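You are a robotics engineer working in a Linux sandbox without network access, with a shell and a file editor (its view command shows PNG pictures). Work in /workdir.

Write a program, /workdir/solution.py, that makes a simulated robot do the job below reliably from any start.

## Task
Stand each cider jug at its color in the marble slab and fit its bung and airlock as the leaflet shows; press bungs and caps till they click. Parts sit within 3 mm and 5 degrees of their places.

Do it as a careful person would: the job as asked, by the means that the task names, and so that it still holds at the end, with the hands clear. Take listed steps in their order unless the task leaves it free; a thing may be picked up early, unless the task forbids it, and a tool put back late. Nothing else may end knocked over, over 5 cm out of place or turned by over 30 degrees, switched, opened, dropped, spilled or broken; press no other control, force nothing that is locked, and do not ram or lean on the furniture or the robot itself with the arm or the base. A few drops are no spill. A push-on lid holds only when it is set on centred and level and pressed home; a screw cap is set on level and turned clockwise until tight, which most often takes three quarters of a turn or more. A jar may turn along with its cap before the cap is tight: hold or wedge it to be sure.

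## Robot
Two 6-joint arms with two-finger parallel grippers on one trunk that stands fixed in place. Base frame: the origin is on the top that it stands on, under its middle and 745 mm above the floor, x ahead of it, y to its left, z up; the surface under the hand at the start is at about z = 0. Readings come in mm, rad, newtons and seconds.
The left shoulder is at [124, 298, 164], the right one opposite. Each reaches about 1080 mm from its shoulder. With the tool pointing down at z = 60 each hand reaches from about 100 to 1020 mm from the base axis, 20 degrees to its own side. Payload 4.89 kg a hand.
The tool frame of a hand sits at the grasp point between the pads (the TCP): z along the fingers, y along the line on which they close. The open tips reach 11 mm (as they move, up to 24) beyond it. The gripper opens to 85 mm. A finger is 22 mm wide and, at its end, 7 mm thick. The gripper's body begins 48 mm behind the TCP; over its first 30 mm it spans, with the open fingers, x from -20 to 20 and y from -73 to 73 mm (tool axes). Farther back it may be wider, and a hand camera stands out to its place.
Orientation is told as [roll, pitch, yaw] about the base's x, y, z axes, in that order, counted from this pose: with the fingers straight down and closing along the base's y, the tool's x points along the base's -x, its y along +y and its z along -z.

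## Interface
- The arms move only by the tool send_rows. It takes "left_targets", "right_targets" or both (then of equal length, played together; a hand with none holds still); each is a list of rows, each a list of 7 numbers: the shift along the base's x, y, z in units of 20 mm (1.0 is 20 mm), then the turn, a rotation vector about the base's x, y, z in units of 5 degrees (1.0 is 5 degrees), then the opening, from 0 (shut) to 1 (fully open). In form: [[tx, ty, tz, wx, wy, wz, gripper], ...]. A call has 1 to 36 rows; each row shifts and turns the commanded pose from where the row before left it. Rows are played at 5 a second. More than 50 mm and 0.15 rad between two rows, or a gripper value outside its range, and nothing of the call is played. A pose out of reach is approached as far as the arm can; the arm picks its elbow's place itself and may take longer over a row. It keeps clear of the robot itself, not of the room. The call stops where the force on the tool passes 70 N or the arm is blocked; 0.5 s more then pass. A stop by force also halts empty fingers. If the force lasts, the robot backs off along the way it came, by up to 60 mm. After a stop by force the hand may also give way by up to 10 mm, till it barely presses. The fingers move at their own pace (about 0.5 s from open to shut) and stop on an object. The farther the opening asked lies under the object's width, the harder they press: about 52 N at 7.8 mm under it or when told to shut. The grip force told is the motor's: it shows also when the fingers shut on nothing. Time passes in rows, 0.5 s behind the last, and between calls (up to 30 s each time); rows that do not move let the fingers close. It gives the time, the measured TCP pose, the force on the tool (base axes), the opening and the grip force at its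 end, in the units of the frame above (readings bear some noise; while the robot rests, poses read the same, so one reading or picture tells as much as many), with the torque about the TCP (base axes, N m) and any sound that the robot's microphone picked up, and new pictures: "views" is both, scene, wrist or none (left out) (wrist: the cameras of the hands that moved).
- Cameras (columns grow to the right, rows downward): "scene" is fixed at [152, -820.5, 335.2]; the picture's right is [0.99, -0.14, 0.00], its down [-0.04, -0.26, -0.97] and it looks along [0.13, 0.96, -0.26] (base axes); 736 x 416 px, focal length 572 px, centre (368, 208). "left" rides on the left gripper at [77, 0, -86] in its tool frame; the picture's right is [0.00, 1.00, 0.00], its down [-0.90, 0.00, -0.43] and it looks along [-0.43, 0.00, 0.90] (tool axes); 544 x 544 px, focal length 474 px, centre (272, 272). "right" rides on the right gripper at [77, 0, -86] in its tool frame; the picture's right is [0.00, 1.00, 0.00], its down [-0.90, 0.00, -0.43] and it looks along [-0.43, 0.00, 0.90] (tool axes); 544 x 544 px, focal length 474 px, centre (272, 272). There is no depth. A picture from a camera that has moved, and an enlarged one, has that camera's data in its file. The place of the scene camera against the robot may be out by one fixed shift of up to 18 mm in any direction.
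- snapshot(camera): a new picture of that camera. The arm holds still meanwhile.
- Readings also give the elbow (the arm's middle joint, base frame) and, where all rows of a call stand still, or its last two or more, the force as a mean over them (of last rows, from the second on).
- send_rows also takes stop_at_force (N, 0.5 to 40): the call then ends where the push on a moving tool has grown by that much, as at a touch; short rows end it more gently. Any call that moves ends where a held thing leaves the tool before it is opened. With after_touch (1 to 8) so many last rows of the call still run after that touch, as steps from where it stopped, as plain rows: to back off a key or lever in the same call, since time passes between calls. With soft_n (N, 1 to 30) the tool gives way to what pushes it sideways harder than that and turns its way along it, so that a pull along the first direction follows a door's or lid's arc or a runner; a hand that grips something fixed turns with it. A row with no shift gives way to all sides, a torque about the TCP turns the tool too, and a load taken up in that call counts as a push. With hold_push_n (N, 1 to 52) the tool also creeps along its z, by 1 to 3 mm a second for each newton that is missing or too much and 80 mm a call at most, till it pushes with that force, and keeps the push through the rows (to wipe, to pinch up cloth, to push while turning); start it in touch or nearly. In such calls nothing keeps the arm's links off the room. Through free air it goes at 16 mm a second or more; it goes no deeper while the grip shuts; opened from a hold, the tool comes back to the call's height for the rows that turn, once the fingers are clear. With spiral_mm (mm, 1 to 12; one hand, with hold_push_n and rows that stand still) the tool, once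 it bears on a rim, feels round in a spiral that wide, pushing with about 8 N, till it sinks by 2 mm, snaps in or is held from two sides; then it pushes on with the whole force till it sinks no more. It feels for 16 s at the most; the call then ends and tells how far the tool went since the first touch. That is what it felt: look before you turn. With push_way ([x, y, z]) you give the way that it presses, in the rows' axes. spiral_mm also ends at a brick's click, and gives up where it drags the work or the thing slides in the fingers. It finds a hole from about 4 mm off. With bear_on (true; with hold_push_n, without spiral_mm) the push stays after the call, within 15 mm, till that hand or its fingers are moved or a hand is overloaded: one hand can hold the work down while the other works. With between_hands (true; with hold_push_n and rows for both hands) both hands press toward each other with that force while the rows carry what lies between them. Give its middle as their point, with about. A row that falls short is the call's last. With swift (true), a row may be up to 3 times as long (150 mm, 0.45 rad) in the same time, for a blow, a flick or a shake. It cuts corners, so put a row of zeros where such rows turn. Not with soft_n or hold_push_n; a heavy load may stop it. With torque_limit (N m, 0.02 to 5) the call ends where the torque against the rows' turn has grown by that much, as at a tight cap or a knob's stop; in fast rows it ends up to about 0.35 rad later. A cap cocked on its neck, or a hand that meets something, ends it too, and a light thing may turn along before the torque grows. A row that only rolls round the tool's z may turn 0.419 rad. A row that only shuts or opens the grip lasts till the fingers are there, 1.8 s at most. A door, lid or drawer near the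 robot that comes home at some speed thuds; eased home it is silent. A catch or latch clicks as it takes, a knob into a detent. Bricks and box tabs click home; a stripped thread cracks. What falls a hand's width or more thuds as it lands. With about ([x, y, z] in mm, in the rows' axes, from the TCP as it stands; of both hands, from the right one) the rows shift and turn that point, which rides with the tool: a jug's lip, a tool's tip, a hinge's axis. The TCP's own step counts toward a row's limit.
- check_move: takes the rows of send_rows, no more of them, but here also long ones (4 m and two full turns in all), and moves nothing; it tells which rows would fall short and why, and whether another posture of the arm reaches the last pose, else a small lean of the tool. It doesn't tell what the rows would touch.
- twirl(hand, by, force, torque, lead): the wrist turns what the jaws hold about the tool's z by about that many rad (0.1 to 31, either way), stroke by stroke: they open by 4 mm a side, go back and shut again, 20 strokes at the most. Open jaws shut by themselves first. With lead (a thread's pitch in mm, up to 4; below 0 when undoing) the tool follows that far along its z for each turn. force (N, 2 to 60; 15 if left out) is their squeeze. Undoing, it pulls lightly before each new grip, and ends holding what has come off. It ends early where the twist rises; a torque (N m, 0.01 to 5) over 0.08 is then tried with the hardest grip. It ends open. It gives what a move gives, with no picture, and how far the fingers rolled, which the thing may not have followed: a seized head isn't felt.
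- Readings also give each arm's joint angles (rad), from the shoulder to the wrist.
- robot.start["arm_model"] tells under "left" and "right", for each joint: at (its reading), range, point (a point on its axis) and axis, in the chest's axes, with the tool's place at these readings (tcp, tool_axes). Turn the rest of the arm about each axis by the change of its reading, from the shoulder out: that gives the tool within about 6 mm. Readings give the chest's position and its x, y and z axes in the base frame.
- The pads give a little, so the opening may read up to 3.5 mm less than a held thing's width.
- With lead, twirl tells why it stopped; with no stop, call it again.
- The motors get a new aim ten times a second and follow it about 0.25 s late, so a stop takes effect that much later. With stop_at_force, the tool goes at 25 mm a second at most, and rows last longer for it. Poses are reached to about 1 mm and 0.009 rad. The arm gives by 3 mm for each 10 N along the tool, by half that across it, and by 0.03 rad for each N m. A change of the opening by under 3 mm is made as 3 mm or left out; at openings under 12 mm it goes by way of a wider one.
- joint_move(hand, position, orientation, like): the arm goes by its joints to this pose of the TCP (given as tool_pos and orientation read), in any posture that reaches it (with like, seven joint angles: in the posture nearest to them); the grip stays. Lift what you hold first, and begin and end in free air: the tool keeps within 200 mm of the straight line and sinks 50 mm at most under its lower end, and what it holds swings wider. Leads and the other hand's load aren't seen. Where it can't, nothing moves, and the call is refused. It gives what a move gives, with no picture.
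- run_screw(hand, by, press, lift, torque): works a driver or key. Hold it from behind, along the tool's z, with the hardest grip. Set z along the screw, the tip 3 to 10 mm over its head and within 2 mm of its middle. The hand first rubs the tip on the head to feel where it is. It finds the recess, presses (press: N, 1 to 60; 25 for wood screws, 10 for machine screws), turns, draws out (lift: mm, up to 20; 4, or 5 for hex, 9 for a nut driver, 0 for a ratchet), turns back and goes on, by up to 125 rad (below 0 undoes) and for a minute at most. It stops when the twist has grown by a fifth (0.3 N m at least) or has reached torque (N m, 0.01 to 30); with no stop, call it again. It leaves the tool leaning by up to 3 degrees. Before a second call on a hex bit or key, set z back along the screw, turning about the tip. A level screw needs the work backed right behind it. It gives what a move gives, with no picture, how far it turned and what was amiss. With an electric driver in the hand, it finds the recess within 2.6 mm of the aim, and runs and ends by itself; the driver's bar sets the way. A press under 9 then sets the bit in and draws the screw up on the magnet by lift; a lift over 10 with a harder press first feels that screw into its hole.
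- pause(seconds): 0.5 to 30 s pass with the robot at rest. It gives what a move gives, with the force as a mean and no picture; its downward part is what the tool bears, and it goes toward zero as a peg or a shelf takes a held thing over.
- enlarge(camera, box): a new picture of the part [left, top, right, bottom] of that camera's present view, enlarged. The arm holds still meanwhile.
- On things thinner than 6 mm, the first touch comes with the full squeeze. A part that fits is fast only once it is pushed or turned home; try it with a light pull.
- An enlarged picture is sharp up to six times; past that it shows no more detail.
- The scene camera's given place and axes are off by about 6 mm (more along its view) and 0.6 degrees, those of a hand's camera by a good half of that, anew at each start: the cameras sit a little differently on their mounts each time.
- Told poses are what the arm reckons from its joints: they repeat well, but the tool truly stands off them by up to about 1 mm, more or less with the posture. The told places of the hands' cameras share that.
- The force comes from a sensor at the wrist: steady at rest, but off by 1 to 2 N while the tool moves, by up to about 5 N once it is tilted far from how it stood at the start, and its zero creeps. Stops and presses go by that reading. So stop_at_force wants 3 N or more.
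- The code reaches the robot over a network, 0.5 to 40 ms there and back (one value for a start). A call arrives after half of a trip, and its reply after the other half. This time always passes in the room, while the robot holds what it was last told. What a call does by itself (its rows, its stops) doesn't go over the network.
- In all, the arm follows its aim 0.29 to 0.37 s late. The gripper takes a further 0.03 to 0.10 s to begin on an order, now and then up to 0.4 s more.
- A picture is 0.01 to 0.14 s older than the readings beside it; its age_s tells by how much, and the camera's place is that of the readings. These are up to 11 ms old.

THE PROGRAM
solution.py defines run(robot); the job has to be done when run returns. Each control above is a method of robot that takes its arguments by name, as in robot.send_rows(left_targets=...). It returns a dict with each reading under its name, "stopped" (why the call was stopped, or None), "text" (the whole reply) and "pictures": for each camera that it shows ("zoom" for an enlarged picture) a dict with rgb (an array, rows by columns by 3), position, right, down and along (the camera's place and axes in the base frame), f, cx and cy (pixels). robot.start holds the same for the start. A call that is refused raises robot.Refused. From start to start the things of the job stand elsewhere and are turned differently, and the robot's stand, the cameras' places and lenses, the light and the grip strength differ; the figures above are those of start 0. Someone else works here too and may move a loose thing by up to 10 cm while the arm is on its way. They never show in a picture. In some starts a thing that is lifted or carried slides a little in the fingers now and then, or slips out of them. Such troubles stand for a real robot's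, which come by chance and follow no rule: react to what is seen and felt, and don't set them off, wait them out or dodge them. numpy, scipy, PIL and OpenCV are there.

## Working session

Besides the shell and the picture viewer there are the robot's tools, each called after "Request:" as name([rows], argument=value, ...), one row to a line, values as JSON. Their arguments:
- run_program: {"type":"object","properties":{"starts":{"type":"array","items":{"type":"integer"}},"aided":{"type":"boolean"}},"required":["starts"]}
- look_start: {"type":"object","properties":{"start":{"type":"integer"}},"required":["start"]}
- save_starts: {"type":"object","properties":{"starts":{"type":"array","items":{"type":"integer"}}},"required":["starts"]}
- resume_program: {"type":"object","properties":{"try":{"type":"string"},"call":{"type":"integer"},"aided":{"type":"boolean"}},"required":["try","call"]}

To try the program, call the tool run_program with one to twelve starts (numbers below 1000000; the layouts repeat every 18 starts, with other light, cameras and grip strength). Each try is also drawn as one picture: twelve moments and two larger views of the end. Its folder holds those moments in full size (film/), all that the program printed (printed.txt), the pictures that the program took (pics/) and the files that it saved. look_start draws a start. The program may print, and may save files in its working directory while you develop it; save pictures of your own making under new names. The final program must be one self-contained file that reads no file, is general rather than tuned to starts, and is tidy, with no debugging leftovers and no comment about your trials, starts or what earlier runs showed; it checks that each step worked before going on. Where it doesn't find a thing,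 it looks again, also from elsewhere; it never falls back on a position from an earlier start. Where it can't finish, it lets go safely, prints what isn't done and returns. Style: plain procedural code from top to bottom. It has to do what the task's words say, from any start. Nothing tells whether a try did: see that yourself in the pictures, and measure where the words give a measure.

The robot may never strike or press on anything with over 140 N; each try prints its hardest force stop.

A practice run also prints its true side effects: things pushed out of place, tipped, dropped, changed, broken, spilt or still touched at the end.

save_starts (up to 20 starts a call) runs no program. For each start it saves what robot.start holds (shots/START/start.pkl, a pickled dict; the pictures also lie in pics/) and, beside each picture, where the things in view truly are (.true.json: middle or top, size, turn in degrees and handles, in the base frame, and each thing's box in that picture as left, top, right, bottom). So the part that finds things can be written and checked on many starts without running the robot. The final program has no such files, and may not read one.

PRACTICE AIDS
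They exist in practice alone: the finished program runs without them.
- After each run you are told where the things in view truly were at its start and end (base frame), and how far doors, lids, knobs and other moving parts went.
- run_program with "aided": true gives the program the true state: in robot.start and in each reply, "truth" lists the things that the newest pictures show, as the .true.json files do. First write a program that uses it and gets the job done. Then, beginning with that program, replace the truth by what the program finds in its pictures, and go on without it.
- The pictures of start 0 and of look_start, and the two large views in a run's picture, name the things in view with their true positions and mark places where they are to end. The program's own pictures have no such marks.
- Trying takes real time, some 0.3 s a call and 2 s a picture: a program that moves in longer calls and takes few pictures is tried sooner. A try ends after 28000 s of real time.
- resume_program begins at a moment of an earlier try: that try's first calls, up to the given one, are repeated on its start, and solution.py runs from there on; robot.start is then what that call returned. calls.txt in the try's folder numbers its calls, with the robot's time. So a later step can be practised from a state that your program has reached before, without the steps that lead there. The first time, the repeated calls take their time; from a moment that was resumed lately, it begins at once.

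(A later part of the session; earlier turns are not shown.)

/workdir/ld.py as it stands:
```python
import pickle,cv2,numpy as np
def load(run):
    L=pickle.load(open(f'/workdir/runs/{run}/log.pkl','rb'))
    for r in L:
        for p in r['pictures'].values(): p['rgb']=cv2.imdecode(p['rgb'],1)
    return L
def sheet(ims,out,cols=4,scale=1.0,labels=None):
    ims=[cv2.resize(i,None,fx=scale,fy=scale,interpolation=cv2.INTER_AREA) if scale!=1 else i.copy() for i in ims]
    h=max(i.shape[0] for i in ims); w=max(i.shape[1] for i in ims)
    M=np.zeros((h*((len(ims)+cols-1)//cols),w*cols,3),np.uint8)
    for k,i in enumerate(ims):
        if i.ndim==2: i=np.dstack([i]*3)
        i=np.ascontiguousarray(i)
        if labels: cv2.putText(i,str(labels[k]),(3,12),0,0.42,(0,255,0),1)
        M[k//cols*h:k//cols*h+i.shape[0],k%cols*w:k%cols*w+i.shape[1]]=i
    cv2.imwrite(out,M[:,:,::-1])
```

```bash
cd /workdir; sed -n 1,420p solution.py
```

```text
"""Stands two cider jugs in the marble slab and fits each with its bung and airlock.

Each arm serves the board on its own side and finds everything with its hand camera.
The leaflet's order is kept: jugs, bungs, chambers, floats, caps. Units are mm, degrees and newtons.
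A thing's place is the middle of its top.
"""
from types import SimpleNamespace

import cv2
import numpy as np
from scipy.optimize import least_squares
from scipy.spatial.transform import Rotation

UP = np.array([0.0, 0.0, 1.0])
TOOL_DOWN = np.diag([-1.0, 1.0, -1.0])
SIDES = {"left": 1, "right": -1}
GLAZES = ("blue", "brown")
FULL_OPENING = 85.0
SHUT_TIPS = 23.7        # how far the shut finger tips reach beyond the TCP
CAMERA_BEHIND = 77.0    # how far the hand camera stands out from the tool's axis
ARM_GIVE = 0.4          # mm for each newton along the tool
ARM_PLAY = 0.8          # how far a short slide under a push falls short
TRAVEL = 320.0          # TCP height at which a held part clears everything on the top
HOVER = 34.0            # TCP height over a part's top for the last look before gripping it
CLEARANCE = 22.0        # how much wider than a part the fingers open
SLAB_TOP = 18.0
RECESS = 55.7           # from the slab's middle to each recess
BLOCK = (56.5, 25.0)    # half the length and width of the block in which a bung and a chamber stand
SEARCH = ((0, 0), (-60, 0), (70, 0), (0, 110), (0, -110), (90, 130), (90, -130), (-70, 130), (-70, -130))
ATTEMPTS = 6

# stands, seat: height of the top on the board and when fitted.   grip: TCP over the top when held.
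# width, squeeze: the part's width and how far under it the fingers are sent.
# base: the part that it goes into.   entry: how deep it goes in.
# proud: how far over its seat it may stop when set in with a light push.
# pace: mm a row while feeling for the seat; the cap goes slowly, as a jolt shifts the float under it.
PARTS = {
    "jug": dict(stands=154, seat=148, grip=3.0, width=35, squeeze=9, base="recess", entry=12, proud=3.0, pace=3),
    "bung": dict(stands=60, seat=160, grip=13.7, width=33, squeeze=11, base="jug", entry=16, proud=13.5, pace=3),
    "chamber": dict(stands=96, seat=208, grip=-7.0, width=34, squeeze=6, base="bung", entry=34, proud=2.0, pace=3),
    "float": dict(stands=49, seat=200, grip=2.7, width=22, squeeze=6, base="chamber", entry=15, proud=8.0, pace=3),
    "cap": dict(stands=24, seat=211, grip=12.7, width=40, squeeze=8, base="chamber", entry=9, proud=4.5, pace=1.2),
}

# hull: (height, radius) of the rings that make up the silhouette.
# rings: (height, radius, sense) of sharp inner edges.   tones: weights of red, green, blue that rise into the part.
SHAPES = {
    "recess": dict(hull=[(0, 41.3)], rings=[], tones=[(-0.3, -0.7, 0)]),
    "jug": dict(hull=[(-1, 17), (-50, 37.3), (-55, 39), (-58.8, 39.4)], rings=[(0, 12.3, 1)], tones=[(-0.5, -0.6, 0.1)]),
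    "bung": dict(hull=[(0, 15.4), (-2.5, 16.4), (-12.3, 16.3)], rings=[(0, 5.95, -1)],
                 tones=[(0.7, -0.5, -1.5), (0.5, 0.3, -0.5)]),
    "chamber": dict(hull=[(-0.5, 17), (-48, 17)], rings=[(-0.5, 17, 1), (-0.5, 15.4, -1)],
                    tones=[(-1, -0.5, 1.4), (0.1, 0.8, 0.6)]),
    "float": dict(hull=[(0, 9.5), (-2.5, 11), (-37, 11)], rings=[], tones=[(0, 0, 1), (-0.7, 0, 1)]),
    "cap": dict(hull=[(0, 18.9), (-2.2, 19.6), (-12, 19.6)], rings=[], tones=[(1, -1.2, 0)]),
}
# In the hand's shade the float may be darker than its background; in its chamber only its top shows well.
SHADED = {**SHAPES, "float": dict(hull=SHAPES["float"]["hull"], rings=[(0, 9.5, 1)],
                                  tones=[(0, 0, 1), (0, 0, -1), (1, 0, 0), (-1, 0, 0)])}
FITTED = {**SHAPES, "float": dict(hull=[(0, 10)], rings=[], tones=[(0.4, 0.4, 0.4)])}

# (radius, height) along the middle of a jug's handle
HANDLE = np.array([(20, -12.5), (23, -12.3), (26, -13), (29, -15), (32, -18.5), (34.5, -22.5), (36.5, -26.5),
                   (38.5, -32), (40, -33)])


class Trouble(Exception):
    """A step did not work out."""


# ---------------------------------------------------------------- geometry

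def heading(yaw):
    return np.array([np.cos(np.radians(yaw)), np.sin(np.radians(yaw)), 0.0])


def turned(yaw, pitch=0.0):
    return Rotation.from_euler("ZY", [yaw, pitch], degrees=True).as_matrix()


def tool_axes(yaw, lean=0.0):
    """The tool pointing down, leaning about the line on which its fingers close."""
    return turned(yaw, lean) @ TOOL_DOWN


def wrap(angle):
    return (angle + 180) % 360 - 180


def at_height(place, height):
    return np.array([place[0], place[1], height], float)


def apart(one, other):
    return float(np.hypot(one[0] - other[0], one[1] - other[1]))


def ramp(values, low, high):
    return np.clip((values - low) / (high - low), 0, 1)


# ---------------------------------------------------------------- pictures

def camera_of(picture, mount):
    """The camera's place and axes, corrected by its mount's shift and turn."""
    axes = np.array([picture["right"], picture["down"], picture["along"]], float)
    return {"place": np.array(picture["position"], float) + mount[:3] @ axes,
            "axes": Rotation.from_rotvec(mount[3:]).as_matrix() @ axes,
            "f": picture["f"], "centre": np.array([picture["cx"], picture["cy"]]) - 0.5}


def make_view(picture, mount):
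    """A picture with its camera and, for each colour of the job, a map of where it shows."""
    rgb = cv2.GaussianBlur(np.asarray(picture["rgb"], np.float32), (0, 0), 0.8)
    red, green, blue = np.moveaxis(np.log(rgb + 8), 2, 0)
    redness, yellowness = red - green, green - blue
    light = rgb.max(axis=2) / max(float(np.percentile(rgb.max(axis=2), 70)), 1.0)
    grey = ramp(np.abs(redness) + np.abs(yellowness), 0.55, 0.25)
    colours = {
        "blue": ramp(yellowness, -0.2, -0.45) * ramp(redness, 0.15, -0.05),
        "brown": ramp(redness, 0.36, 0.48) * ramp(redness, 1.15, 0.9) * ramp(light, 0.95, 0.75) * ramp(light, 0.08, 0.16),
        "orange": ramp(redness + yellowness, 0.95, 1.3) * ramp(redness, 1.0, 0.8) * ramp(light, 0.45, 0.65),
        "red": ramp(redness, 0.55, 0.78) * ramp(light, 0.4, 0.7),
        "grey": grey * ramp(light, 0.15, 0.3),
        "white": grey * ramp(light, 0.6, 0.95),
        "dark": ramp(light, 0.4, 0.15),
    }
    return {**camera_of(picture, mount), "picture": picture, "rgb": rgb, "colours": colours}


def project(view, points):
    local = (points - view["place"]) @ view["axes"].T
    return view["centre"] + view["f"] * local[..., :2] / np.maximum(local[..., 2:], 1.0)


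def sample(image, pixels):
    pixels = pixels.astype(np.float32)
    return cv2.remap(image, pixels[..., 0], pixels[..., 1], cv2.INTER_LINEAR)


def candidates(view, pattern, near, reach, count):
    """The best places near a point for a pattern of coloured rings (height, inner, outer, colour, weight)."""
    cell = 1.5
    half = int((reach + max(ring[2] for ring in pattern)) / cell) + 1
    grid = np.stack(np.meshgrid(*[np.arange(-half, half + 1) * cell] * 2), axis=-1)
    distance = np.linalg.norm(grid, axis=2)
    score = np.zeros(distance.shape)
    for height, inner, outer, colour, weight in pattern:
        plane = np.dstack([grid + near[:2], np.full(distance.shape, near[2] + height)])
        middle = slice(half - int(outer / cell), half + int(outer / cell) + 1)
        ring = ((distance >= inner) & (distance <= outer))[middle, middle].astype(np.float32)
        score += weight * cv2.filter2D(sample(view["colours"][colour], project(view, plane)), -1, ring / ring.sum())
    score[distance > reach] = -1
    found = []
    for _ in range(count):
        best = np.unravel_index(score.argmax(), score.shape)
        found.append((near + [*grid[best], 0], float(score[best])))
        score[np.linalg.norm(grid - grid[best], axis=2) < 25] = -1
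    return found


def contrast(view, pixels, normals, offsets, tones):
    """The relative rise of any of the tones into an outline at offsets along its normals, and which points are in view."""
    at = pixels[:, None] + offsets[:, None] * normals[:, None]
    outer, inner = sample(view["rgb"], at - normals[:, None]), sample(view["rgb"], at + normals[:, None])
    shown = ((at > 2) & (at < np.array(view["rgb"].shape[1::-1]) - 3)).all(axis=(1, 2))
    level = (inner + outer).max(axis=2).mean(axis=1, keepdims=True) / 2
    return ((inner - outer) @ np.array(tones).T).max(axis=2) / (level + 20) * shown[:, None], shown


def fit_outline(view, outline, tones, guess, spread, search):
    """Fits outline(values) -> (points, tangents) to the picture's edges; support is the share that lies on one."""
    guess, spread = np.array(guess, float), np.array(spread, float)
    values = guess.copy()
    for stage, reach in enumerate((search, 5, 3, 2, 1.5)):
        points, tangents = outline(values)
        pixels = project(view, points)
        along = project(view, points + 0.1 * tangents) - pixels
        normals = along[:, ::-1] * [1, -1] / np.linalg.norm(along, axis=1, keepdims=True)
        slopes = 100 * np.stack([((project(view, outline(values + nudge)[0]) - pixels) * normals).sum(axis=1)
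                                 for nudge in np.diag(spread / 100)], axis=1)
        offsets = np.arange(-reach, reach + 0.1, 0.25)
        rise, shown = contrast(view, pixels, normals, offsets, tones)
        if stage == 0:
            shifts = np.stack(np.meshgrid(offsets[::2], offsets[::2]), axis=-1).reshape(-1, 2)
            shifts = shifts[np.linalg.norm(shifts, axis=1) <= reach]
            index = np.round((normals @ shifts.T + reach) * 4).astype(int)
            votes = np.tanh(np.take_along_axis(rise, index, axis=1) / 0.25).sum(axis=0)
            miss, trust = normals @ shifts[votes.argmax()], shown * 1.0
        else:
            miss = offsets[rise.argmax(axis=1)]
            trust = (np.abs(miss) < reach) * ramp(rise.max(axis=1), 0.02, 0.1)
        weight = trust
        for _ in range(5):
            step = np.linalg.solve(slopes.T @ (slopes * weight[:, None]) + np.eye(len(values)),
                                   slopes.T @ (weight * miss) + (guess - values) / spread)
            weight = trust / (1 + ((miss - slopes @ step) / (0.35 * min(reach, 5))) ** 2)
        values = values + step * spread
    good = trust * (np.abs(miss - slopes @ step) < 1)
    return {"values": values, "support": good.sum() / max(shown.sum(), 0.6 * len(shown)), "good": good,
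            "edges": pixels + miss[:, None] * normals, "normals": normals}


# ---------------------------------------------------------------- the slab

def slab_outline(values):
    """The long sides and the two colour bars of the slab at (x, y, z, yaw), with the marble to their right."""
    lines = [((-125, 68), (125, 68), 20), ((125, -68), (-125, -68), 20)]
    for x in (-115, 115):
        lines += [((x + 7.3, -37), (x + 7.3, 37), 20), ((x + 5, 39.7), (x - 5, 39.7), 8),
                  ((x - 7.3, 37), (x - 7.3, -37), 20), ((x - 5, -39.7), (x + 5, -39.7), 8)]
    axes = np.array([heading(values[3]), heading(values[3] + 90)])
    points = np.concatenate([np.linspace(start, end, count) for start, end, count in lines])
    tangents = np.concatenate([np.tile(np.sign(np.subtract(end, start)), (count, 1)) for start, end, count in lines])
    return values[:3] + points @ axes, tangents @ axes


def fit_slab(view, middle, yaw, search=12):
    fit = fit_outline(view, slab_outline, [(-0.3, -0.7, 0)], [*middle, yaw], [4, 4, 4, 3], search)
    return {**fit, "top": at_height(fit["values"], SLAB_TOP), "yaw": wrap(fit["values"][3])}


def find_slab(view, glaze, near, reach):
    """The slab, found by its empty recess of one colour. Its yaw points to the blue end."""
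    pattern = [(-12, 0, 36, glaze, 0.5), (0, 46, 52, "white", 0.5)]
    recess, score = candidates(view, pattern, near, reach + RECESS, 1)[0]
    if score < 0.6:
        return None

    def shows(colour, distance):
        strips = [recess + distance * heading(yaw) + np.outer(range(-38, 39, 4), heading(yaw + 90)) for yaw in range(360)]
        return sample(view["colours"][colour], project(view, np.array(strips))).mean(axis=1)

    bar = 2 * shows(glaze, 60) - shows(glaze, 49) - shows(glaze, 71) - shows("white", 60) + shows("white", 71)
    end = np.convolve(np.tile(bar, 3), np.ones(5), "same")[360:720].argmax()
    fits = [fit_slab(view, recess - RECESS * heading(way) + rise * UP, way if glaze == "blue" else way + 180)
            for way in (end - 3, end, end + 3) for rise in (0, -10, 10)]
    fit = max(fits, key=lambda fit: fit["support"])
    return fit if fit["support"] > 0.55 else None


def solve_mount(sightings):
    """The camera's shift and turn on its mount that make views of the slab from several sides agree."""
    def misses(unknown):
        points = slab_outline([*unknown[6:8], SLAB_TOP + 0.8, unknown[8]])[0]
        rows = [((project(camera_of(picture, unknown[:6]), points) - fit["edges"]) * fit["normals"]).sum(axis=1) * fit["good"]
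                for picture, fit in sightings]
        return np.concatenate(rows + [unknown[:6] / [2, 2, 4, 0.003, 0.003, 0.003]])

    start = np.concatenate([np.zeros(6), sightings[0][1]["values"][[0, 1, 3]]])
    result = least_squares(misses, start, x_scale=[1, 1, 1, 0.003, 0.003, 0.003, 1, 1, 0.3])
    return result.x[:6], float(np.sqrt(np.mean(result.fun ** 2)))


def refine_mount(pictures, mount, near):
    """Fits the slab in each picture and the mount to those fits, by turns. Returns the mount and the slab."""
    for _ in range(4):
        views = [make_view(picture, mount) for picture in pictures]
        fits = [find_slab(view, "blue", near, 30) or find_slab(view, "brown", near, 30) for view in views]
        sightings = [(picture, fit) for picture, fit in zip(pictures, fits) if fit]
        if not sightings:
            break
        before, (mount, error) = mount, solve_mount(sightings)
        if len(sightings) >= 5 and error < 1.0 and np.linalg.norm((mount - before)[:3]) < 1.5:
            return mount, sightings[0][1]
    raise Trouble("the views of the slab do not agree")


# ---------------------------------------------------------------- the parts

def round_outline(view, shape, top):
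    """The silhouette and sharp rings of an upright round part, as points about its top and their tangents."""
    eye = view["place"] - top
    outward = np.array([heading(angle) for angle in range(0, 360, 4)])
    around = np.cross(UP, outward)
    heights, radii = np.array(shape["hull"], float).T
    scale = eye[2] / (eye[2] - heights)
    ring = (np.outer(outward @ eye, 1 - scale) + radii * scale).argmax(axis=1)
    points, tangents = [outward * radii[ring, None] + UP * heights[ring, None]], [around]
    for height, radius, sense in shape["rings"]:
        points.append((outward * radius + UP * height)[::2])
        tangents.append(sense * around[::2])
    return np.concatenate(points), np.concatenate(tangents)


def fit_part(view, shape, top, spread=(4, 4, 0.1), search=14, squash=np.eye(3)):
    points, tangents = round_outline(view, shape, top)
    fit = fit_outline(view, lambda place: (place + points @ squash, tangents), shape["tones"], top, spread, search)
    return {**fit, "top": fit["values"]}


def fit_standing(view, shape, top, eye):
    """An upright part near a place, at that height unless it clearly fits better at another, as seen from the eye."""
    level = fit_part(view, shape, top)
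    if level["support"] > 0.6:
        return level
    sight = (eye - top) / (eye - top)[2]
    others = [fit_part(view, shape, top + rise * sight, (4, 4, 4)) for rise in (-12, -6, 6, 12)]
    free = max(others, key=lambda fit: fit["support"])
    return free if free["support"] > level["support"] + 0.2 else level


def colour_pattern(kind, glaze):
    return {"jug": [(-45, 22, 35, glaze, 1), (-60, 47, 54, glaze, -0.7), (0, 0, 8, "dark", 0.3)],
            "bung": [(0, 8, 14.5, "orange", 1), (-6, 22, 27, "orange", -1), (0, 0, 4, "orange", -0.5)],
            "chamber": [(-24, 0, 14, "grey", 1), (-24, 27, 33, "grey", -0.7), (-20, 0, 8, "white", -0.2)],
            "float": [(0, 0, 9, "white", 1), (0, 15, 19, "white", -0.7)],
            "cap": [(0, 0, 17, "red", 1), (-6, 25, 30, "red", -1)]}[kind]


def find_part(view, kind, glaze, near, reach):
    """The upright part of this kind that is best seen within reach of a place."""
    least = 0.1 if kind == "chamber" else 0.35
    fits = [{**fit_standing(view, SHAPES[kind], top, view["place"]), "score": score}
            for top, score in candidates(view, colour_pattern(kind, glaze), near, reach, 6) if score > least]
    return max((fit for fit in fits if fit["support"] > 0.55), key=lambda fit: fit["support"] + fit["score"] / 2, default=None)


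def find_fitted(view, kind, glaze, near, reach):
    """A part that sits on top of the jug of this colour in the slab (or that jug itself)."""
    lip, score = candidates(view, colour_pattern("jug", glaze), at_height(near, PARTS["jug"]["seat"]), reach, 1)[0]
    if score < 0.3:
        return None
    fits = [fit_part(view, FITTED[kind], at_height(start, PARTS[kind]["seat"]))
            for start in (fit_part(view, SHAPES["jug"], lip)["top"], lip, near)]
    return max((fit for fit in fits if fit["support"] > 0.42), key=lambda fit: fit["support"], default=None)


def handle_yaw(view, top, near, reach):
    """The way that a jug's handle points: that in which both of its sides show as edges."""
    yaws = near + np.arange(-reach, reach, 0.5)
    across = np.arange(-5.5, 5.6, 0.25)
    middles = top + HANDLE[:, :1] * np.array([[heading(yaw)] for yaw in yaws]) + HANDLE[:, 1:] * UP
    spots = middles[:, :, None] + across[:, None] * np.array([[[heading(yaw + 90)]] for yaw in yaws])
    tones = np.log(sample(view["rgb"], project(view, spots).reshape(len(yaws), -1, 2)) + 20).reshape(spots.shape)
    change = np.tanh(np.linalg.norm(tones[:, :, 4:] - tones[:, :, :-4], axis=3) / 0.3)
    side = np.exp(-0.5 * ((across[2:-2] - 3.4) / 0.6) ** 2)
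    return wrap(yaws[np.sqrt((change @ side) * (change @ side[::-1])).mean(axis=1).argmax()])


def vent_turn(view, top, yaw):
    """How far a cap's ring of eight vents is turned from a yaw."""
    angles = np.arange(0, 360, 2)
    rings = top + np.array([[radius * heading(yaw + angle) for angle in angles] for radius in (10, 11, 12, 13)])
    darkness = -sample(view["rgb"], project(view, rings))[..., 0].min(axis=0)
    return np.degrees(np.angle(darkness @ np.exp(8j * np.radians(angles)))) / 8


# ---------------------------------------------------------------- moving an arm

def measured(arm):
    axes = Rotation.from_euler("xyz", arm.reply[arm.hand + "_orientation"]).as_matrix() @ TOOL_DOWN
    return np.array(arm.reply[arm.hand + "_tool_pos"], float), axes


def push_felt(arm):
    return arm.reply[arm.hand + "_ft_force"][2]


def make_row(shift, turn, opening):
    return [*map(float, shift / 20), *map(float, np.degrees(turn) / 5), float(np.clip(opening / FULL_OPENING, 0, 1))]


def send(arm, place, axes, step=40.0, rest=0, **options):
    """Moves the tool on a straight line, keeps track of the commanded pose and tells whether it got through."""
    shift, turn = place - arm.place, Rotation.from_matrix(axes @ arm.axes.T).as_rotvec()
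    count = int(max(1, np.ceil(np.linalg.norm(shift) / step), np.ceil(np.linalg.norm(turn) / 0.14)))
    rows = [make_row(shift / count, turn / count, arm.opening)] * count + [make_row(0 * shift, 0 * turn, arm.opening)] * rest
    for first in range(0, len(rows), 36):
        arm.reply = arm.robot.send_rows(**{arm.hand + "_targets": rows[first:first + 36]}, views="none", **options)
        arm.clicked = arm.clicked or any(line.startswith("heard") and ("snap" in line or "click" in line)
                                         for line in arm.reply["text"].splitlines())
        if arm.reply["stopped"]:
            break
    reached, reached_axes = measured(arm)
    if not arm.reply["stopped"] and "hold_push_n" in options:
        arm.place, arm.axes = at_height(place, reached[2] - ARM_GIVE * options["hold_push_n"]), axes
    elif not arm.reply["stopped"]:
        free = not options and np.linalg.norm(reached - place) < 3 and abs(push_felt(arm)) < 10
        arm.place, arm.axes = place + (0.25 * (reached - place) if free else 0), axes
    elif "measured" in arm.reply["stopped"]:
        arm.place, arm.axes = reached, reached_axes
    else:
        share = np.clip((reached - arm.place) @ shift / max(shift @ shift, 1e-9), -20, 1)
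        arm.place = arm.place + share * shift
        arm.axes = Rotation.from_rotvec(max(share, 0) * turn).as_matrix() @ arm.axes
    return not arm.reply["stopped"]


def holds(arm):
    """Tells whether a part is between the fingers. The grip slackens for a moment while a part slides in it."""
    if arm.reply[arm.hand + "_finger_force"] < 8 and arm.reply[arm.hand + "_gripper_width"] > arm.opening + 1.5:
        send(arm, arm.place, arm.axes, rest=4)
    return arm.reply[arm.hand + "_finger_force"] > 3 and arm.reply[arm.hand + "_gripper_width"] > 12


def move(arm, place, axes=None, step=40.0):
    """A move through free air. It goes on after a stop for a part that has only slid in the fingers."""
    axes = arm.axes if axes is None else axes
    for _ in range(3):
        through = send(arm, place, axes, step)
        slid = not through and "left the tool" in arm.reply["stopped"]
        if arm.taken and not holds(arm):
            raise Trouble("it slipped out of the fingers")
        if not slid:
            break
    if not through or np.linalg.norm(measured(arm)[0] - place) > 6:
        raise Trouble("the arm did not get through")


def set_fingers(arm, opening):
    arm.opening = opening
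    send(arm, arm.place, arm.axes, rest=2)


def travel(arm, place, axes):
    """Goes straight up to the travelling height and then over a place."""
    if abs(arm.place[2] - TRAVEL) > 3:
        move(arm, at_height(arm.place, TRAVEL), step=30)
    move(arm, at_height(place, TRAVEL), axes, step=30 if arm.taken else 45)
```

```bash
cd /workdir; sed -n 420,830p solution.py
```

```text
    move(arm, at_height(place, TRAVEL), axes, step=30 if arm.taken else 45)


def in_reach(arm, poses):
    rows, place, axes = [], arm.place, arm.axes
    for next_place, next_axes in poses:
        rows.append(make_row(next_place - place, Rotation.from_matrix(next_axes @ axes.T).as_rotvec(), arm.opening))
        place, axes = next_place, next_axes
    return "every row is in reach" in arm.robot.check_move(**{arm.hand + "_targets": rows})["text"]


def park(arm):
    travel(arm, [330, 520 * SIDES[arm.hand]], tool_axes(0))


# ---------------------------------------------------------------- looking

def look(arm):
    reply = arm.robot.snapshot(camera=arm.hand)
    return make_view(reply["pictures"][arm.hand], arm.mount)


def seek(arm, name, find, near, yaw, ahead):
    """Looks for a thing from over a place, then from around it; ends with it that far ahead of the camera.

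    Every other look is steeper, for what hides or glares. A held part is not carried out toward the leaflet.
    """
    for number, around in enumerate(SEARCH):
        if arm.taken and around[0] > 0:
            continue
        stand_off = (CAMERA_BEHIND - (min(ahead, 25) if number % 2 else ahead)) * heading(yaw)
        spot, reach = near + [*around, 0], 140
        for _ in range(3):
            viewpoint = (at_height(spot + stand_off, TRAVEL), tool_axes(yaw))
            if not in_reach(arm, [(at_height(arm.place, TRAVEL), arm.axes), viewpoint]):
                break
            travel(arm, *viewpoint)
            view = look(arm)
            found = find(view, spot, reach)
            if found is None:
                break
            if apart(found["top"], spot) < 25:
                return {**found, "view": view}
            spot, reach = at_height(found["top"], near[2]), 40
    raise Trouble(f"the {name} is not to be seen")


def calibrate(arm):
    """Finds the slab and, by looking at it from several sides and heights, how the camera sits on the hand."""
    in_front = np.array([310.0, 80.0, SLAB_TOP])
    slab = seek(arm, "slab", lambda view, spot, reach: find_slab(view, "blue", spot, reach), in_front, 0, CAMERA_BEHIND)
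    pictures = [slab["view"]["picture"]]
    for height, yaw in ((300, -45), (210, -45), (210, 45), (210, 135), (300, 135)):
        move(arm, at_height(slab["top"], height), tool_axes(-SIDES[arm.hand] * yaw))
        pictures.append(look(arm)["picture"])
    arm.mount, arm.slab = refine_mount(pictures, arm.mount, slab["top"])


def survey(arm, glazes):
    """Finds the jug on this arm's side of the slab and notes where to look for the other parts of its board."""
    def find_jug(view, spot, reach):
        jugs = [(find_part(view, "jug", glaze, spot, reach), glaze) for glaze in glazes]
        return max(({**jug, "glaze": glaze} for jug, glaze in jugs if jug), key=lambda jug: jug["score"], default=None)

    beside = at_height(arm.slab["top"] + [50, 290 * SIDES[arm.hand], 0], PARTS["jug"]["stands"])
    jug = seek(arm, "jug", find_jug, beside, 0, CAMERA_BEHIND)
    arm.glaze = jug["glaze"]
    arm.last_seen = {kind: at_height(jug["top"] - [55, 45, 0], part["stands"]) for kind, part in PARTS.items()}
    arm.last_seen["jug"] = jug["top"]


def recess_offset(arm, yaw):
    """The way from the middle of a slab with this yaw to the recess for this arm's jug."""
    return RECESS * heading(yaw) * (1 if arm.glaze == "blue" else -1)


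def locate_part(arm, kind):
    """Where a part stands now, which way it faces and from where it was seen. Small parts face as their board does."""
    found = seek(arm, kind, lambda view, spot, reach: find_part(view, kind, arm.glaze, spot, reach),
                 arm.last_seen[kind], 0, 50 if kind == "jug" else CAMERA_BEHIND)
    top, view = found["top"], found["view"]
    if apart(top, arm.last_seen[kind]) > 10:
        arm.misses = 0
    arm.last_seen[kind] = at_height(top, arm.last_seen[kind][2])
    if kind == "jug":
        return top, handle_yaw(view, top, 0, 180), view["place"]
    if kind == "bung":
        chamber = find_part(view, "chamber", arm.glaze, at_height(top, PARTS["chamber"]["stands"]), 75)
        if chamber and abs(apart(chamber["top"], top) - 63) < 4:
            arm.last_seen["chamber"] = chamber["top"]
            arm.board_yaw = np.degrees(np.arctan2(*(top - chamber["top"])[1::-1]))
    return top, arm.board_yaw, view["place"]


def locate_fitted(arm, kind, yaw):
    """Where a part sits on this arm's jug in the slab."""
    found = seek(arm, kind + " in the slab", lambda view, spot, reach: find_fitted(view, kind, arm.glaze, spot, reach),
                 at_height(arm.axis, PARTS[kind]["seat"]), yaw, 35)
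    arm.axis = found["top"]
    return found


def locate_seat(arm, kind, yaw):
    """Where the held part's top is to be let go."""
    if kind == "jug":
        arm.slab = seek(arm, "slab", lambda view, spot, reach: find_slab(view, arm.glaze, spot, reach),
                        arm.slab["top"], wrap(2 * arm.slab["yaw"] + 180) / 2, 15)
        arm.axis = arm.slab["top"] + recess_offset(arm, arm.slab["yaw"])
    else:
        locate_fitted(arm, PARTS[kind]["base"], yaw)
    if kind == "float":
        return at_height(arm.axis, PARTS["chamber"]["seat"] + 1.5 + SHUT_TIPS - PARTS["float"]["grip"])
    return at_height(arm.axis, PARTS[kind]["seat"])


# ---------------------------------------------------------------- taking a part

def grasp_pose(kind, top, yaw, lean, aside):
    """The tool's pose with its pads' ends on a part; a lean keeps the ends where they are, a little higher."""
    axes = tool_axes(yaw, lean)
    return top + aside * heading(yaw) + UP * (PARTS[kind]["grip"] - 19 + lean / 6) - 19 * axes[:, 2], axes


def meets_block(arm, kind, top, yaw):
    """Tells whether the open fingers round a float or cap would come down on the block of its board."""
    inside = (PARTS[kind]["width"] + CLEARANCE) / 2
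    fingers = [(x, side * y, 0) for x in (-11, 0, 11) for y in (inside, inside + 12) for side in (-1, 1)]
    block = (arm.last_seen["bung"] + arm.last_seen["chamber"]) / 2
    spots = (top + fingers @ turned(yaw).T - block) @ turned(arm.board_yaw)
    return kind in ("float", "cap") and (np.abs(spots[:, :2]) < np.add(BLOCK, 2.5)).all(axis=1).any()


def choose_grasp(arm, kind, top, facing):
    """The tool's turn against the part, its lean and its way aside, with which the arm reaches the part and its seat.

    The fingers keep off a jug's handle, and stand askew to the row of small parts to keep off the neighbours.
    Beside the block, or after a miss at the same place, they come from other sides.
    """
    if kind == "jug":
        options = [(180, 0, 0), (0, 0, 0)]
    else:
        ways = [(twist, aside) for aside in (0, -4, 4) for twist in np.roll([45, 135, 0, 90], -arm.misses)]
        free = [(twist, aside) for twist, aside in ways
                if not meets_block(arm, kind, top + aside * heading(facing + twist), facing + twist)]
        options = [(twist, lean, aside) for lean in (0, 4, 8, 12, 16, 20) for twist, aside in (free or ways)[:2]]
    seat = at_height(arm.slab["top"] + recess_offset(arm, arm.slab["yaw"]), PARTS[kind]["seat"])
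    for twist, lean, aside in options:
        start, axes = grasp_pose(kind, top, facing + twist, lean, aside)
        end, end_axes = grasp_pose(kind, seat, arm.slab["yaw"] + twist, lean, aside)
        over = (at_height(start, TRAVEL), axes)
        margin = [(start + nudge, axes) for nudge in ([-3, -3, -2], [-3, 3, -2], [0, 0, 0])]
        if in_reach(arm, [over, *margin, over, (at_height(end, TRAVEL), end_axes), (end, end_axes)]):
            return twist, lean, aside
    raise Trouble("it is out of reach")


def lower(arm, place):
    """Lowers the open fingers, ready to stop at a touch."""
    if not send(arm, place, arm.axes, stop_at_force=8) and arm.place[2] > place[2] + 2:
        arm.misses += 1
        raise Trouble("the fingers met something on the way down")


def grip(arm, kind, top, yaw, lean=0, aside=0):
    """Lowers the open fingers round a part from close over it and shuts them."""
    place, axes = grasp_pose(kind, top, yaw, lean, aside)
    move(arm, at_height(place, top[2] + HOVER), axes)
    lower(arm, place)
    set_fingers(arm, PARTS[kind]["width"] - PARTS[kind]["squeeze"])
    if not holds(arm):
        raise Trouble("the fingers shut on nothing")


def take(arm, kind):
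    """Finds a part, grips it and lifts it to the travelling height. Returns the grasp that was chosen."""
    arm.opening = PARTS[kind]["width"] + CLEARANCE
    top, facing, eye = locate_part(arm, kind)
    twist, lean, aside = choose_grasp(arm, kind, top, facing)
    place, axes = grasp_pose(kind, top, facing + twist, lean, aside)
    travel(arm, place, axes)
    move(arm, at_height(place, max(top[2], PARTS["chamber"]["stands"]) + HOVER))
    lower(arm, at_height(place, top[2] + HOVER))
    view = look(arm)
    close = fit_standing(view, SHADED[kind], top, eye)
    if close["support"] < 0.4 or apart(close["top"], top) > 10:
        arm.misses += 1
        raise Trouble("it is no longer where it was seen")
    arm.last_seen[kind] = top = close["top"]
    if kind == "jug" and twist:
        facing = handle_yaw(view, top, facing, 8)
    grip(arm, kind, top, facing + twist, lean, aside)
    arm.taken, arm.misses = (arm.place, arm.axes), 0
    move(arm, arm.place + 45 * UP, step=15)
    move(arm, at_height(arm.place, TRAVEL), step=30)
    return twist, lean, aside


def let_go(arm):
    arm.taken = None
    set_fingers(arm, arm.reply[arm.hand + "_gripper_width"] + CLEARANCE)
    move(arm, arm.place + 38 * UP, step=20)


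# ---------------------------------------------------------------- fitting a part

def measure_hold(arm, view, kind, yaw, twist, lean, aside):
    """Sees how the part now sits in the fingers.

    Returns the tool's axes that make it face right, and the way from the TCP to its top then.
    """
    place = measured(arm)[0]
    expected = place - grasp_pose(kind, np.zeros(3), yaw, lean, aside)[0]
    across = heading(yaw + 90)
    give = 1 - arm.reply[arm.hand + "_gripper_width"] / 32.6 if kind == "bung" else 0
    fits = [fit_part(view, SHADED[kind], expected + rise * UP, (2, 2, 2), 8, np.eye(3) - give * np.outer(across, across))
            for rise in (0, -3, 3, -6, 6, -9, 9, -12, 12, -15, -18)]
    fit = max(fits, key=lambda fit: fit["support"])
    if fit["support"] < 0.35:
        return tool_axes(yaw, lean), expected - place
    swing = vent_turn(view, fit["top"], yaw) if kind == "cap" else 0.0
    if kind == "jug" and twist:
        swing = wrap(handle_yaw(view, fit["top"], yaw - twist, 30) - yaw + twist)
    return tool_axes(yaw - swing, lean), turned(-swing) @ (fit["top"] - place)


def withdraw(arm, place):
    """Draws the held part back to a place, unless a light pull shows that it is stuck and takes the jug along."""
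    start = arm.place
    send(arm, start + 9 * UP, arm.axes, step=3, rest=3)
    if push_felt(arm) < arm.load - 3:
        send(arm, start, arm.axes, step=3, stop_at_force=8)
        return False
    move(arm, place, step=10)
    return True


def work_in(arm, place):
    """Lowers a bung just into the neck and twists it to and fro, less each time, so that it settles square."""
    axes = arm.axes
    send(arm, place, axes, PARTS["bung"]["pace"], stop_at_force=9)
    if arm.place[2] < place[2] + 3:
        for angle in (17, -15, 13, -11, 9, -7, 0):
            send(arm, arm.place, turned(angle) @ axes, rest=2)


def set_in(arm, kind, twist, lean, aside):
    """Lowers the held part into its place with a light push, and lets go once it has gone in far enough.

    A bung that drops in without any drag will not catch: it is turned a little and set in again.
    """
    part, further = PARTS[kind], 30 if twist < 90 else -30
    for _ in range(5):
        seat = locate_seat(arm, kind, arm.slab["yaw"] + twist)
        yaw = arm.slab["yaw"] + twist
        clear = (part["entry"] + 32) * UP
        place, axes = grasp_pose(kind, seat, yaw, lean, aside)
        travel(arm, place, axes)
        move(arm, place + clear, step=25)
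        view = look(arm)
        axes, to_top = measure_hold(arm, view, kind, yaw, twist, lean, aside)
        base = fit_part(view, SHAPES[part["base"]], arm.axis, search=6)
        support, shift = (0.25, 3.5) if kind == "jug" else (0.35, 2.0)
        if base["support"] > support and apart(base["top"], seat) < shift:
            seat = at_height(base["top"], seat[2])
        place = at_height(seat - to_top, place[2]) if kind == "float" else seat - to_top
        send(arm, place + (part["entry"] + 8) * UP, axes, step=12, rest=2)
        arm.clicked, arm.load = False, push_felt(arm)
        if kind == "bung":
            work_in(arm, place + 10.5 * UP)
        send(arm, place - (0 if kind == "float" else 4) * UP, axes, part["pace"], stop_at_force=9 if kind == "bung" else 6)
        if not holds(arm):
            raise Trouble("it slipped out of the fingers")
        proud = measured(arm)[0][2] - place[2]
        loose = kind == "bung" and proud < 3 and not arm.clicked
        if (proud < part["proud"] and not loose) or not withdraw(arm, place + clear):
            let_go(arm)
            return
        if loose:
            twist += further
    raise Trouble("it does not go in")


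def see_seated(arm, kind):
    """Sees that a part sits in its place and at its height."""
    found = locate_fitted(arm, kind, arm.slab["yaw"] + (180 if kind == "jug" else 45))
    seen = fit_standing(found["view"], FITTED[kind], found["top"], found["view"]["place"])
    if seen["top"][2] > PARTS[kind]["seat"] + 6:
        arm.last_seen[kind] = seen["top"]
        raise Trouble("it sits too high")


def place_part(arm, kind):
    """Takes a part to its place. A bung or cap then still stands proud, to be pressed."""
    set_in(arm, kind, *take(arm, kind))
    if kind not in ("bung", "cap"):
        see_seated(arm, kind)


def press_home(arm, kind):
    """Presses on a bung or cap with the shut finger tips, harder step by step, till it clicks."""
    if arm.clicked:
        return
    if arm.place[2] > TRAVEL - 3:
        locate_fitted(arm, kind, arm.slab["yaw"] + 45)
    home = at_height(arm.axis, PARTS[kind]["seat"] + SHUT_TIPS)
    axes = tool_axes(arm.slab["yaw"] + 45)
    move(arm, home + 35 * UP, axes)
    set_fingers(arm, 0)
    if send(arm, home - 5 * UP, axes, PARTS[kind]["pace"], stop_at_force=5):
        raise Trouble("it is not there to be pressed")
    for _ in range(20):
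        if not send(arm, arm.place - 2.5 * UP, axes) or arm.clicked or push_felt(arm) > 62:
            break
    move(arm, home + 35 * UP, step=20)
    if not arm.clicked:
        raise Trouble("it did not click")


def align_handle(arm, kind):
    """Sees that the jug's handle points to the blue end, and turns the jug in its recess where it does not."""
    arm.opening = PARTS["jug"]["width"] + CLEARANCE
    for allowed in (2.0, 2.5, 3.0, 3.5):
        found = locate_fitted(arm, kind, arm.slab["yaw"] + 180)
        lip = at_height(found["top"], PARTS["jug"]["seat"])
        slabs = [fit_slab(found["view"], at_height(lip, SLAB_TOP) - recess_offset(arm, yaw), yaw)
                 for yaw in arm.slab["yaw"] + np.arange(-30, 31, 5)]
        slab = max(slabs, key=lambda fit: fit["support"])
        if slab["support"] > 0.4:
            arm.slab = slab
        facing = handle_yaw(found["view"], lip, arm.slab["yaw"], 40)
        if abs(wrap(facing - arm.slab["yaw"])) < allowed:
            return
        travel(arm, lip, tool_axes(facing + 180))
        grip(arm, "jug", lip, facing + 180)
        send(arm, arm.place, tool_axes(arm.slab["yaw"] + 180), rest=2)
        let_go(arm)
    raise Trouble("the handle points the wrong way")


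def centre_float(arm, kind):
    """Sees that the float stands in the middle of its chamber, and slides it there under the shut finger tips."""
    for allowed in (1.3, 1.5, 1.8, 2.2, 3.0):
        found = locate_fitted(arm, kind, arm.slab["yaw"] + 45)
        top = fit_part(found["view"], SHADED[kind], found["top"], search=5)["top"]
        rim = fit_part(found["view"], SHAPES["chamber"], at_height(top, PARTS["chamber"]["seat"]))["top"]
        if apart(rim, top) < allowed:
            return
        touch = at_height((rim + top) / 2, PARTS[kind]["seat"] + SHUT_TIPS)
        move(arm, touch + 20 * UP)
        set_fingers(arm, 0)
        if not send(arm, touch - 4 * UP, arm.axes, 1.2, stop_at_force=3) and arm.place[2] < touch[2] + 3:
            send(arm, arm.place + at_height(rim - top, 0) * (1 + ARM_PLAY / apart(rim, top)), arm.axes, 0.5, hold_push_n=3)
        move(arm, arm.place + 25 * UP, step=10)
    raise Trouble("it stands off the middle")


# ---------------------------------------------------------------- the job

def back_off(arm):
    """Ends an attempt safely: a part that is being carried goes back to where it was taken from."""
    taken, arm.taken = arm.taken, None
    if taken and holds(arm):
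        place, axes = taken
        send(arm, at_height(arm.place, TRAVEL), arm.axes, step=25)
        send(arm, at_height(place, TRAVEL), axes, step=30)
        send(arm, place + 45 * UP, axes, step=25)
        send(arm, place - 8 * UP, axes, step=3, stop_at_force=6)
    if holds(arm):
        set_fingers(arm, arm.reply[arm.hand + "_gripper_width"] + CLEARANCE)
    send(arm, at_height(arm.place, TRAVEL), arm.axes, step=25)


def attempt(arm, step, *details):
    """Does a step, trying afresh where it goes wrong. Tells whether it worked."""
    for _ in range(ATTEMPTS):
        try:
            step(arm, *details)
            return True
        except (Trouble, arm.robot.Refused) as trouble:
            print(f"{arm.hand} arm, {step.__name__.replace('_', ' ')}", *details, "-", trouble)
            back_off(arm)
    return False


def make_arm(robot, hand):
    arm = SimpleNamespace(robot=robot, hand=hand, reply=robot.start, opening=FULL_OPENING, mount=np.zeros(6),
                          taken=None, clicked=False, load=0.0, misses=0, glaze=None, board_yaw=-90.0, done=[])
    arm.place, arm.axes = measured(arm)
    return arm


def run(robot):
    arms = [make_arm(robot, hand) for hand in SIDES]
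    for arm in arms:
        attempt(arm, park)
    for arm in arms:
        if attempt(arm, calibrate):
            attempt(arm, survey, [glaze for glaze in GLAZES if all(glaze != other.glaze for other in arms)])
        attempt(arm, park)
    finishing = {"jug": [align_handle], "bung": [press_home, align_handle], "float": [centre_float],
                 "cap": [press_home, see_seated]}
    for number, kind in enumerate(PARTS):
        steps = [place_part, *finishing.get(kind, [])]
        for arm in arms:
            if arm.glaze and len(arm.done) == number:
                if all(attempt(arm, step, kind) for step in steps):
                    arm.done.append(kind)
                attempt(arm, park)
    missing = [f"{glaze} {kind}" for glaze in GLAZES for kind in PARTS
               if not any(arm.glaze == glaze and kind in arm.done for arm in arms)]
    print("Not done: " + ", ".join(missing) if missing else "Both jugs stand in the slab with bungs and airlocks fitted.")
```

```bash
cd /workdir; cat ends.py; cat u1.py; ls runs | tail -15
```

```text
# the last picture of each hand (the seated cap), cropped; and the scene at the end
import sys,glob,json
from ld import *
ims=[];lab=[]
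for d in sorted(glob.glob('runs/%s_*'%sys.argv[1])):
    for h in ('left','right'):
        f=sorted(glob.glob(d+'/pics/*_%s.png'%h))[-1]
        ims.append(cv2.imread(f)[40:300,142:402,::-1]); lab.append(d[14:]+' '+h)
sheet(ims,'/tmp/s.png',8,0.8,lab)
import json,glob
from h1 import *
def pic(d,n):
    j=json.load(open(f'runs/{d}/pics/{n}.json')); j['rgb']=cv2.imread(f'runs/{d}/pics/{n}.png')[:,:,::-1].copy(); return j
if __name__=='__main__':
    d='063_start112'
    mount,slab=refine_mount([pic(d,n+'_right') for n in ('039','041','043','046','048','050')],np.zeros(6),np.array([274,108,18.]))
    print(mount.round(3)); ims=[]
    for a,b in (('199','205'),('209','215'),('219','224')):
        v=make_view(pic(d,a+'_right'),mount); f=find_part(v,'bung','brown',np.array([270,-185,60.]),140)
        w=make_view(pic(d,b+'_right'),mount); c=fit_standing(w,SHADED['bung'],f['top'])
        print(f['top'].round(1),round(f['support'],2),c['top'].round(1),round(c['support'],2)); ims.append(draw(w,c,3,90))
    sheet(ims,'/tmp/s.png',3)
063_start119
063_start120
063_start121
064_start112
064_start122
064_start123
064_start124
064_start125
064_start126
064_start127
064_start128
064_start129
064_start130
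064_start131
064_start132
```

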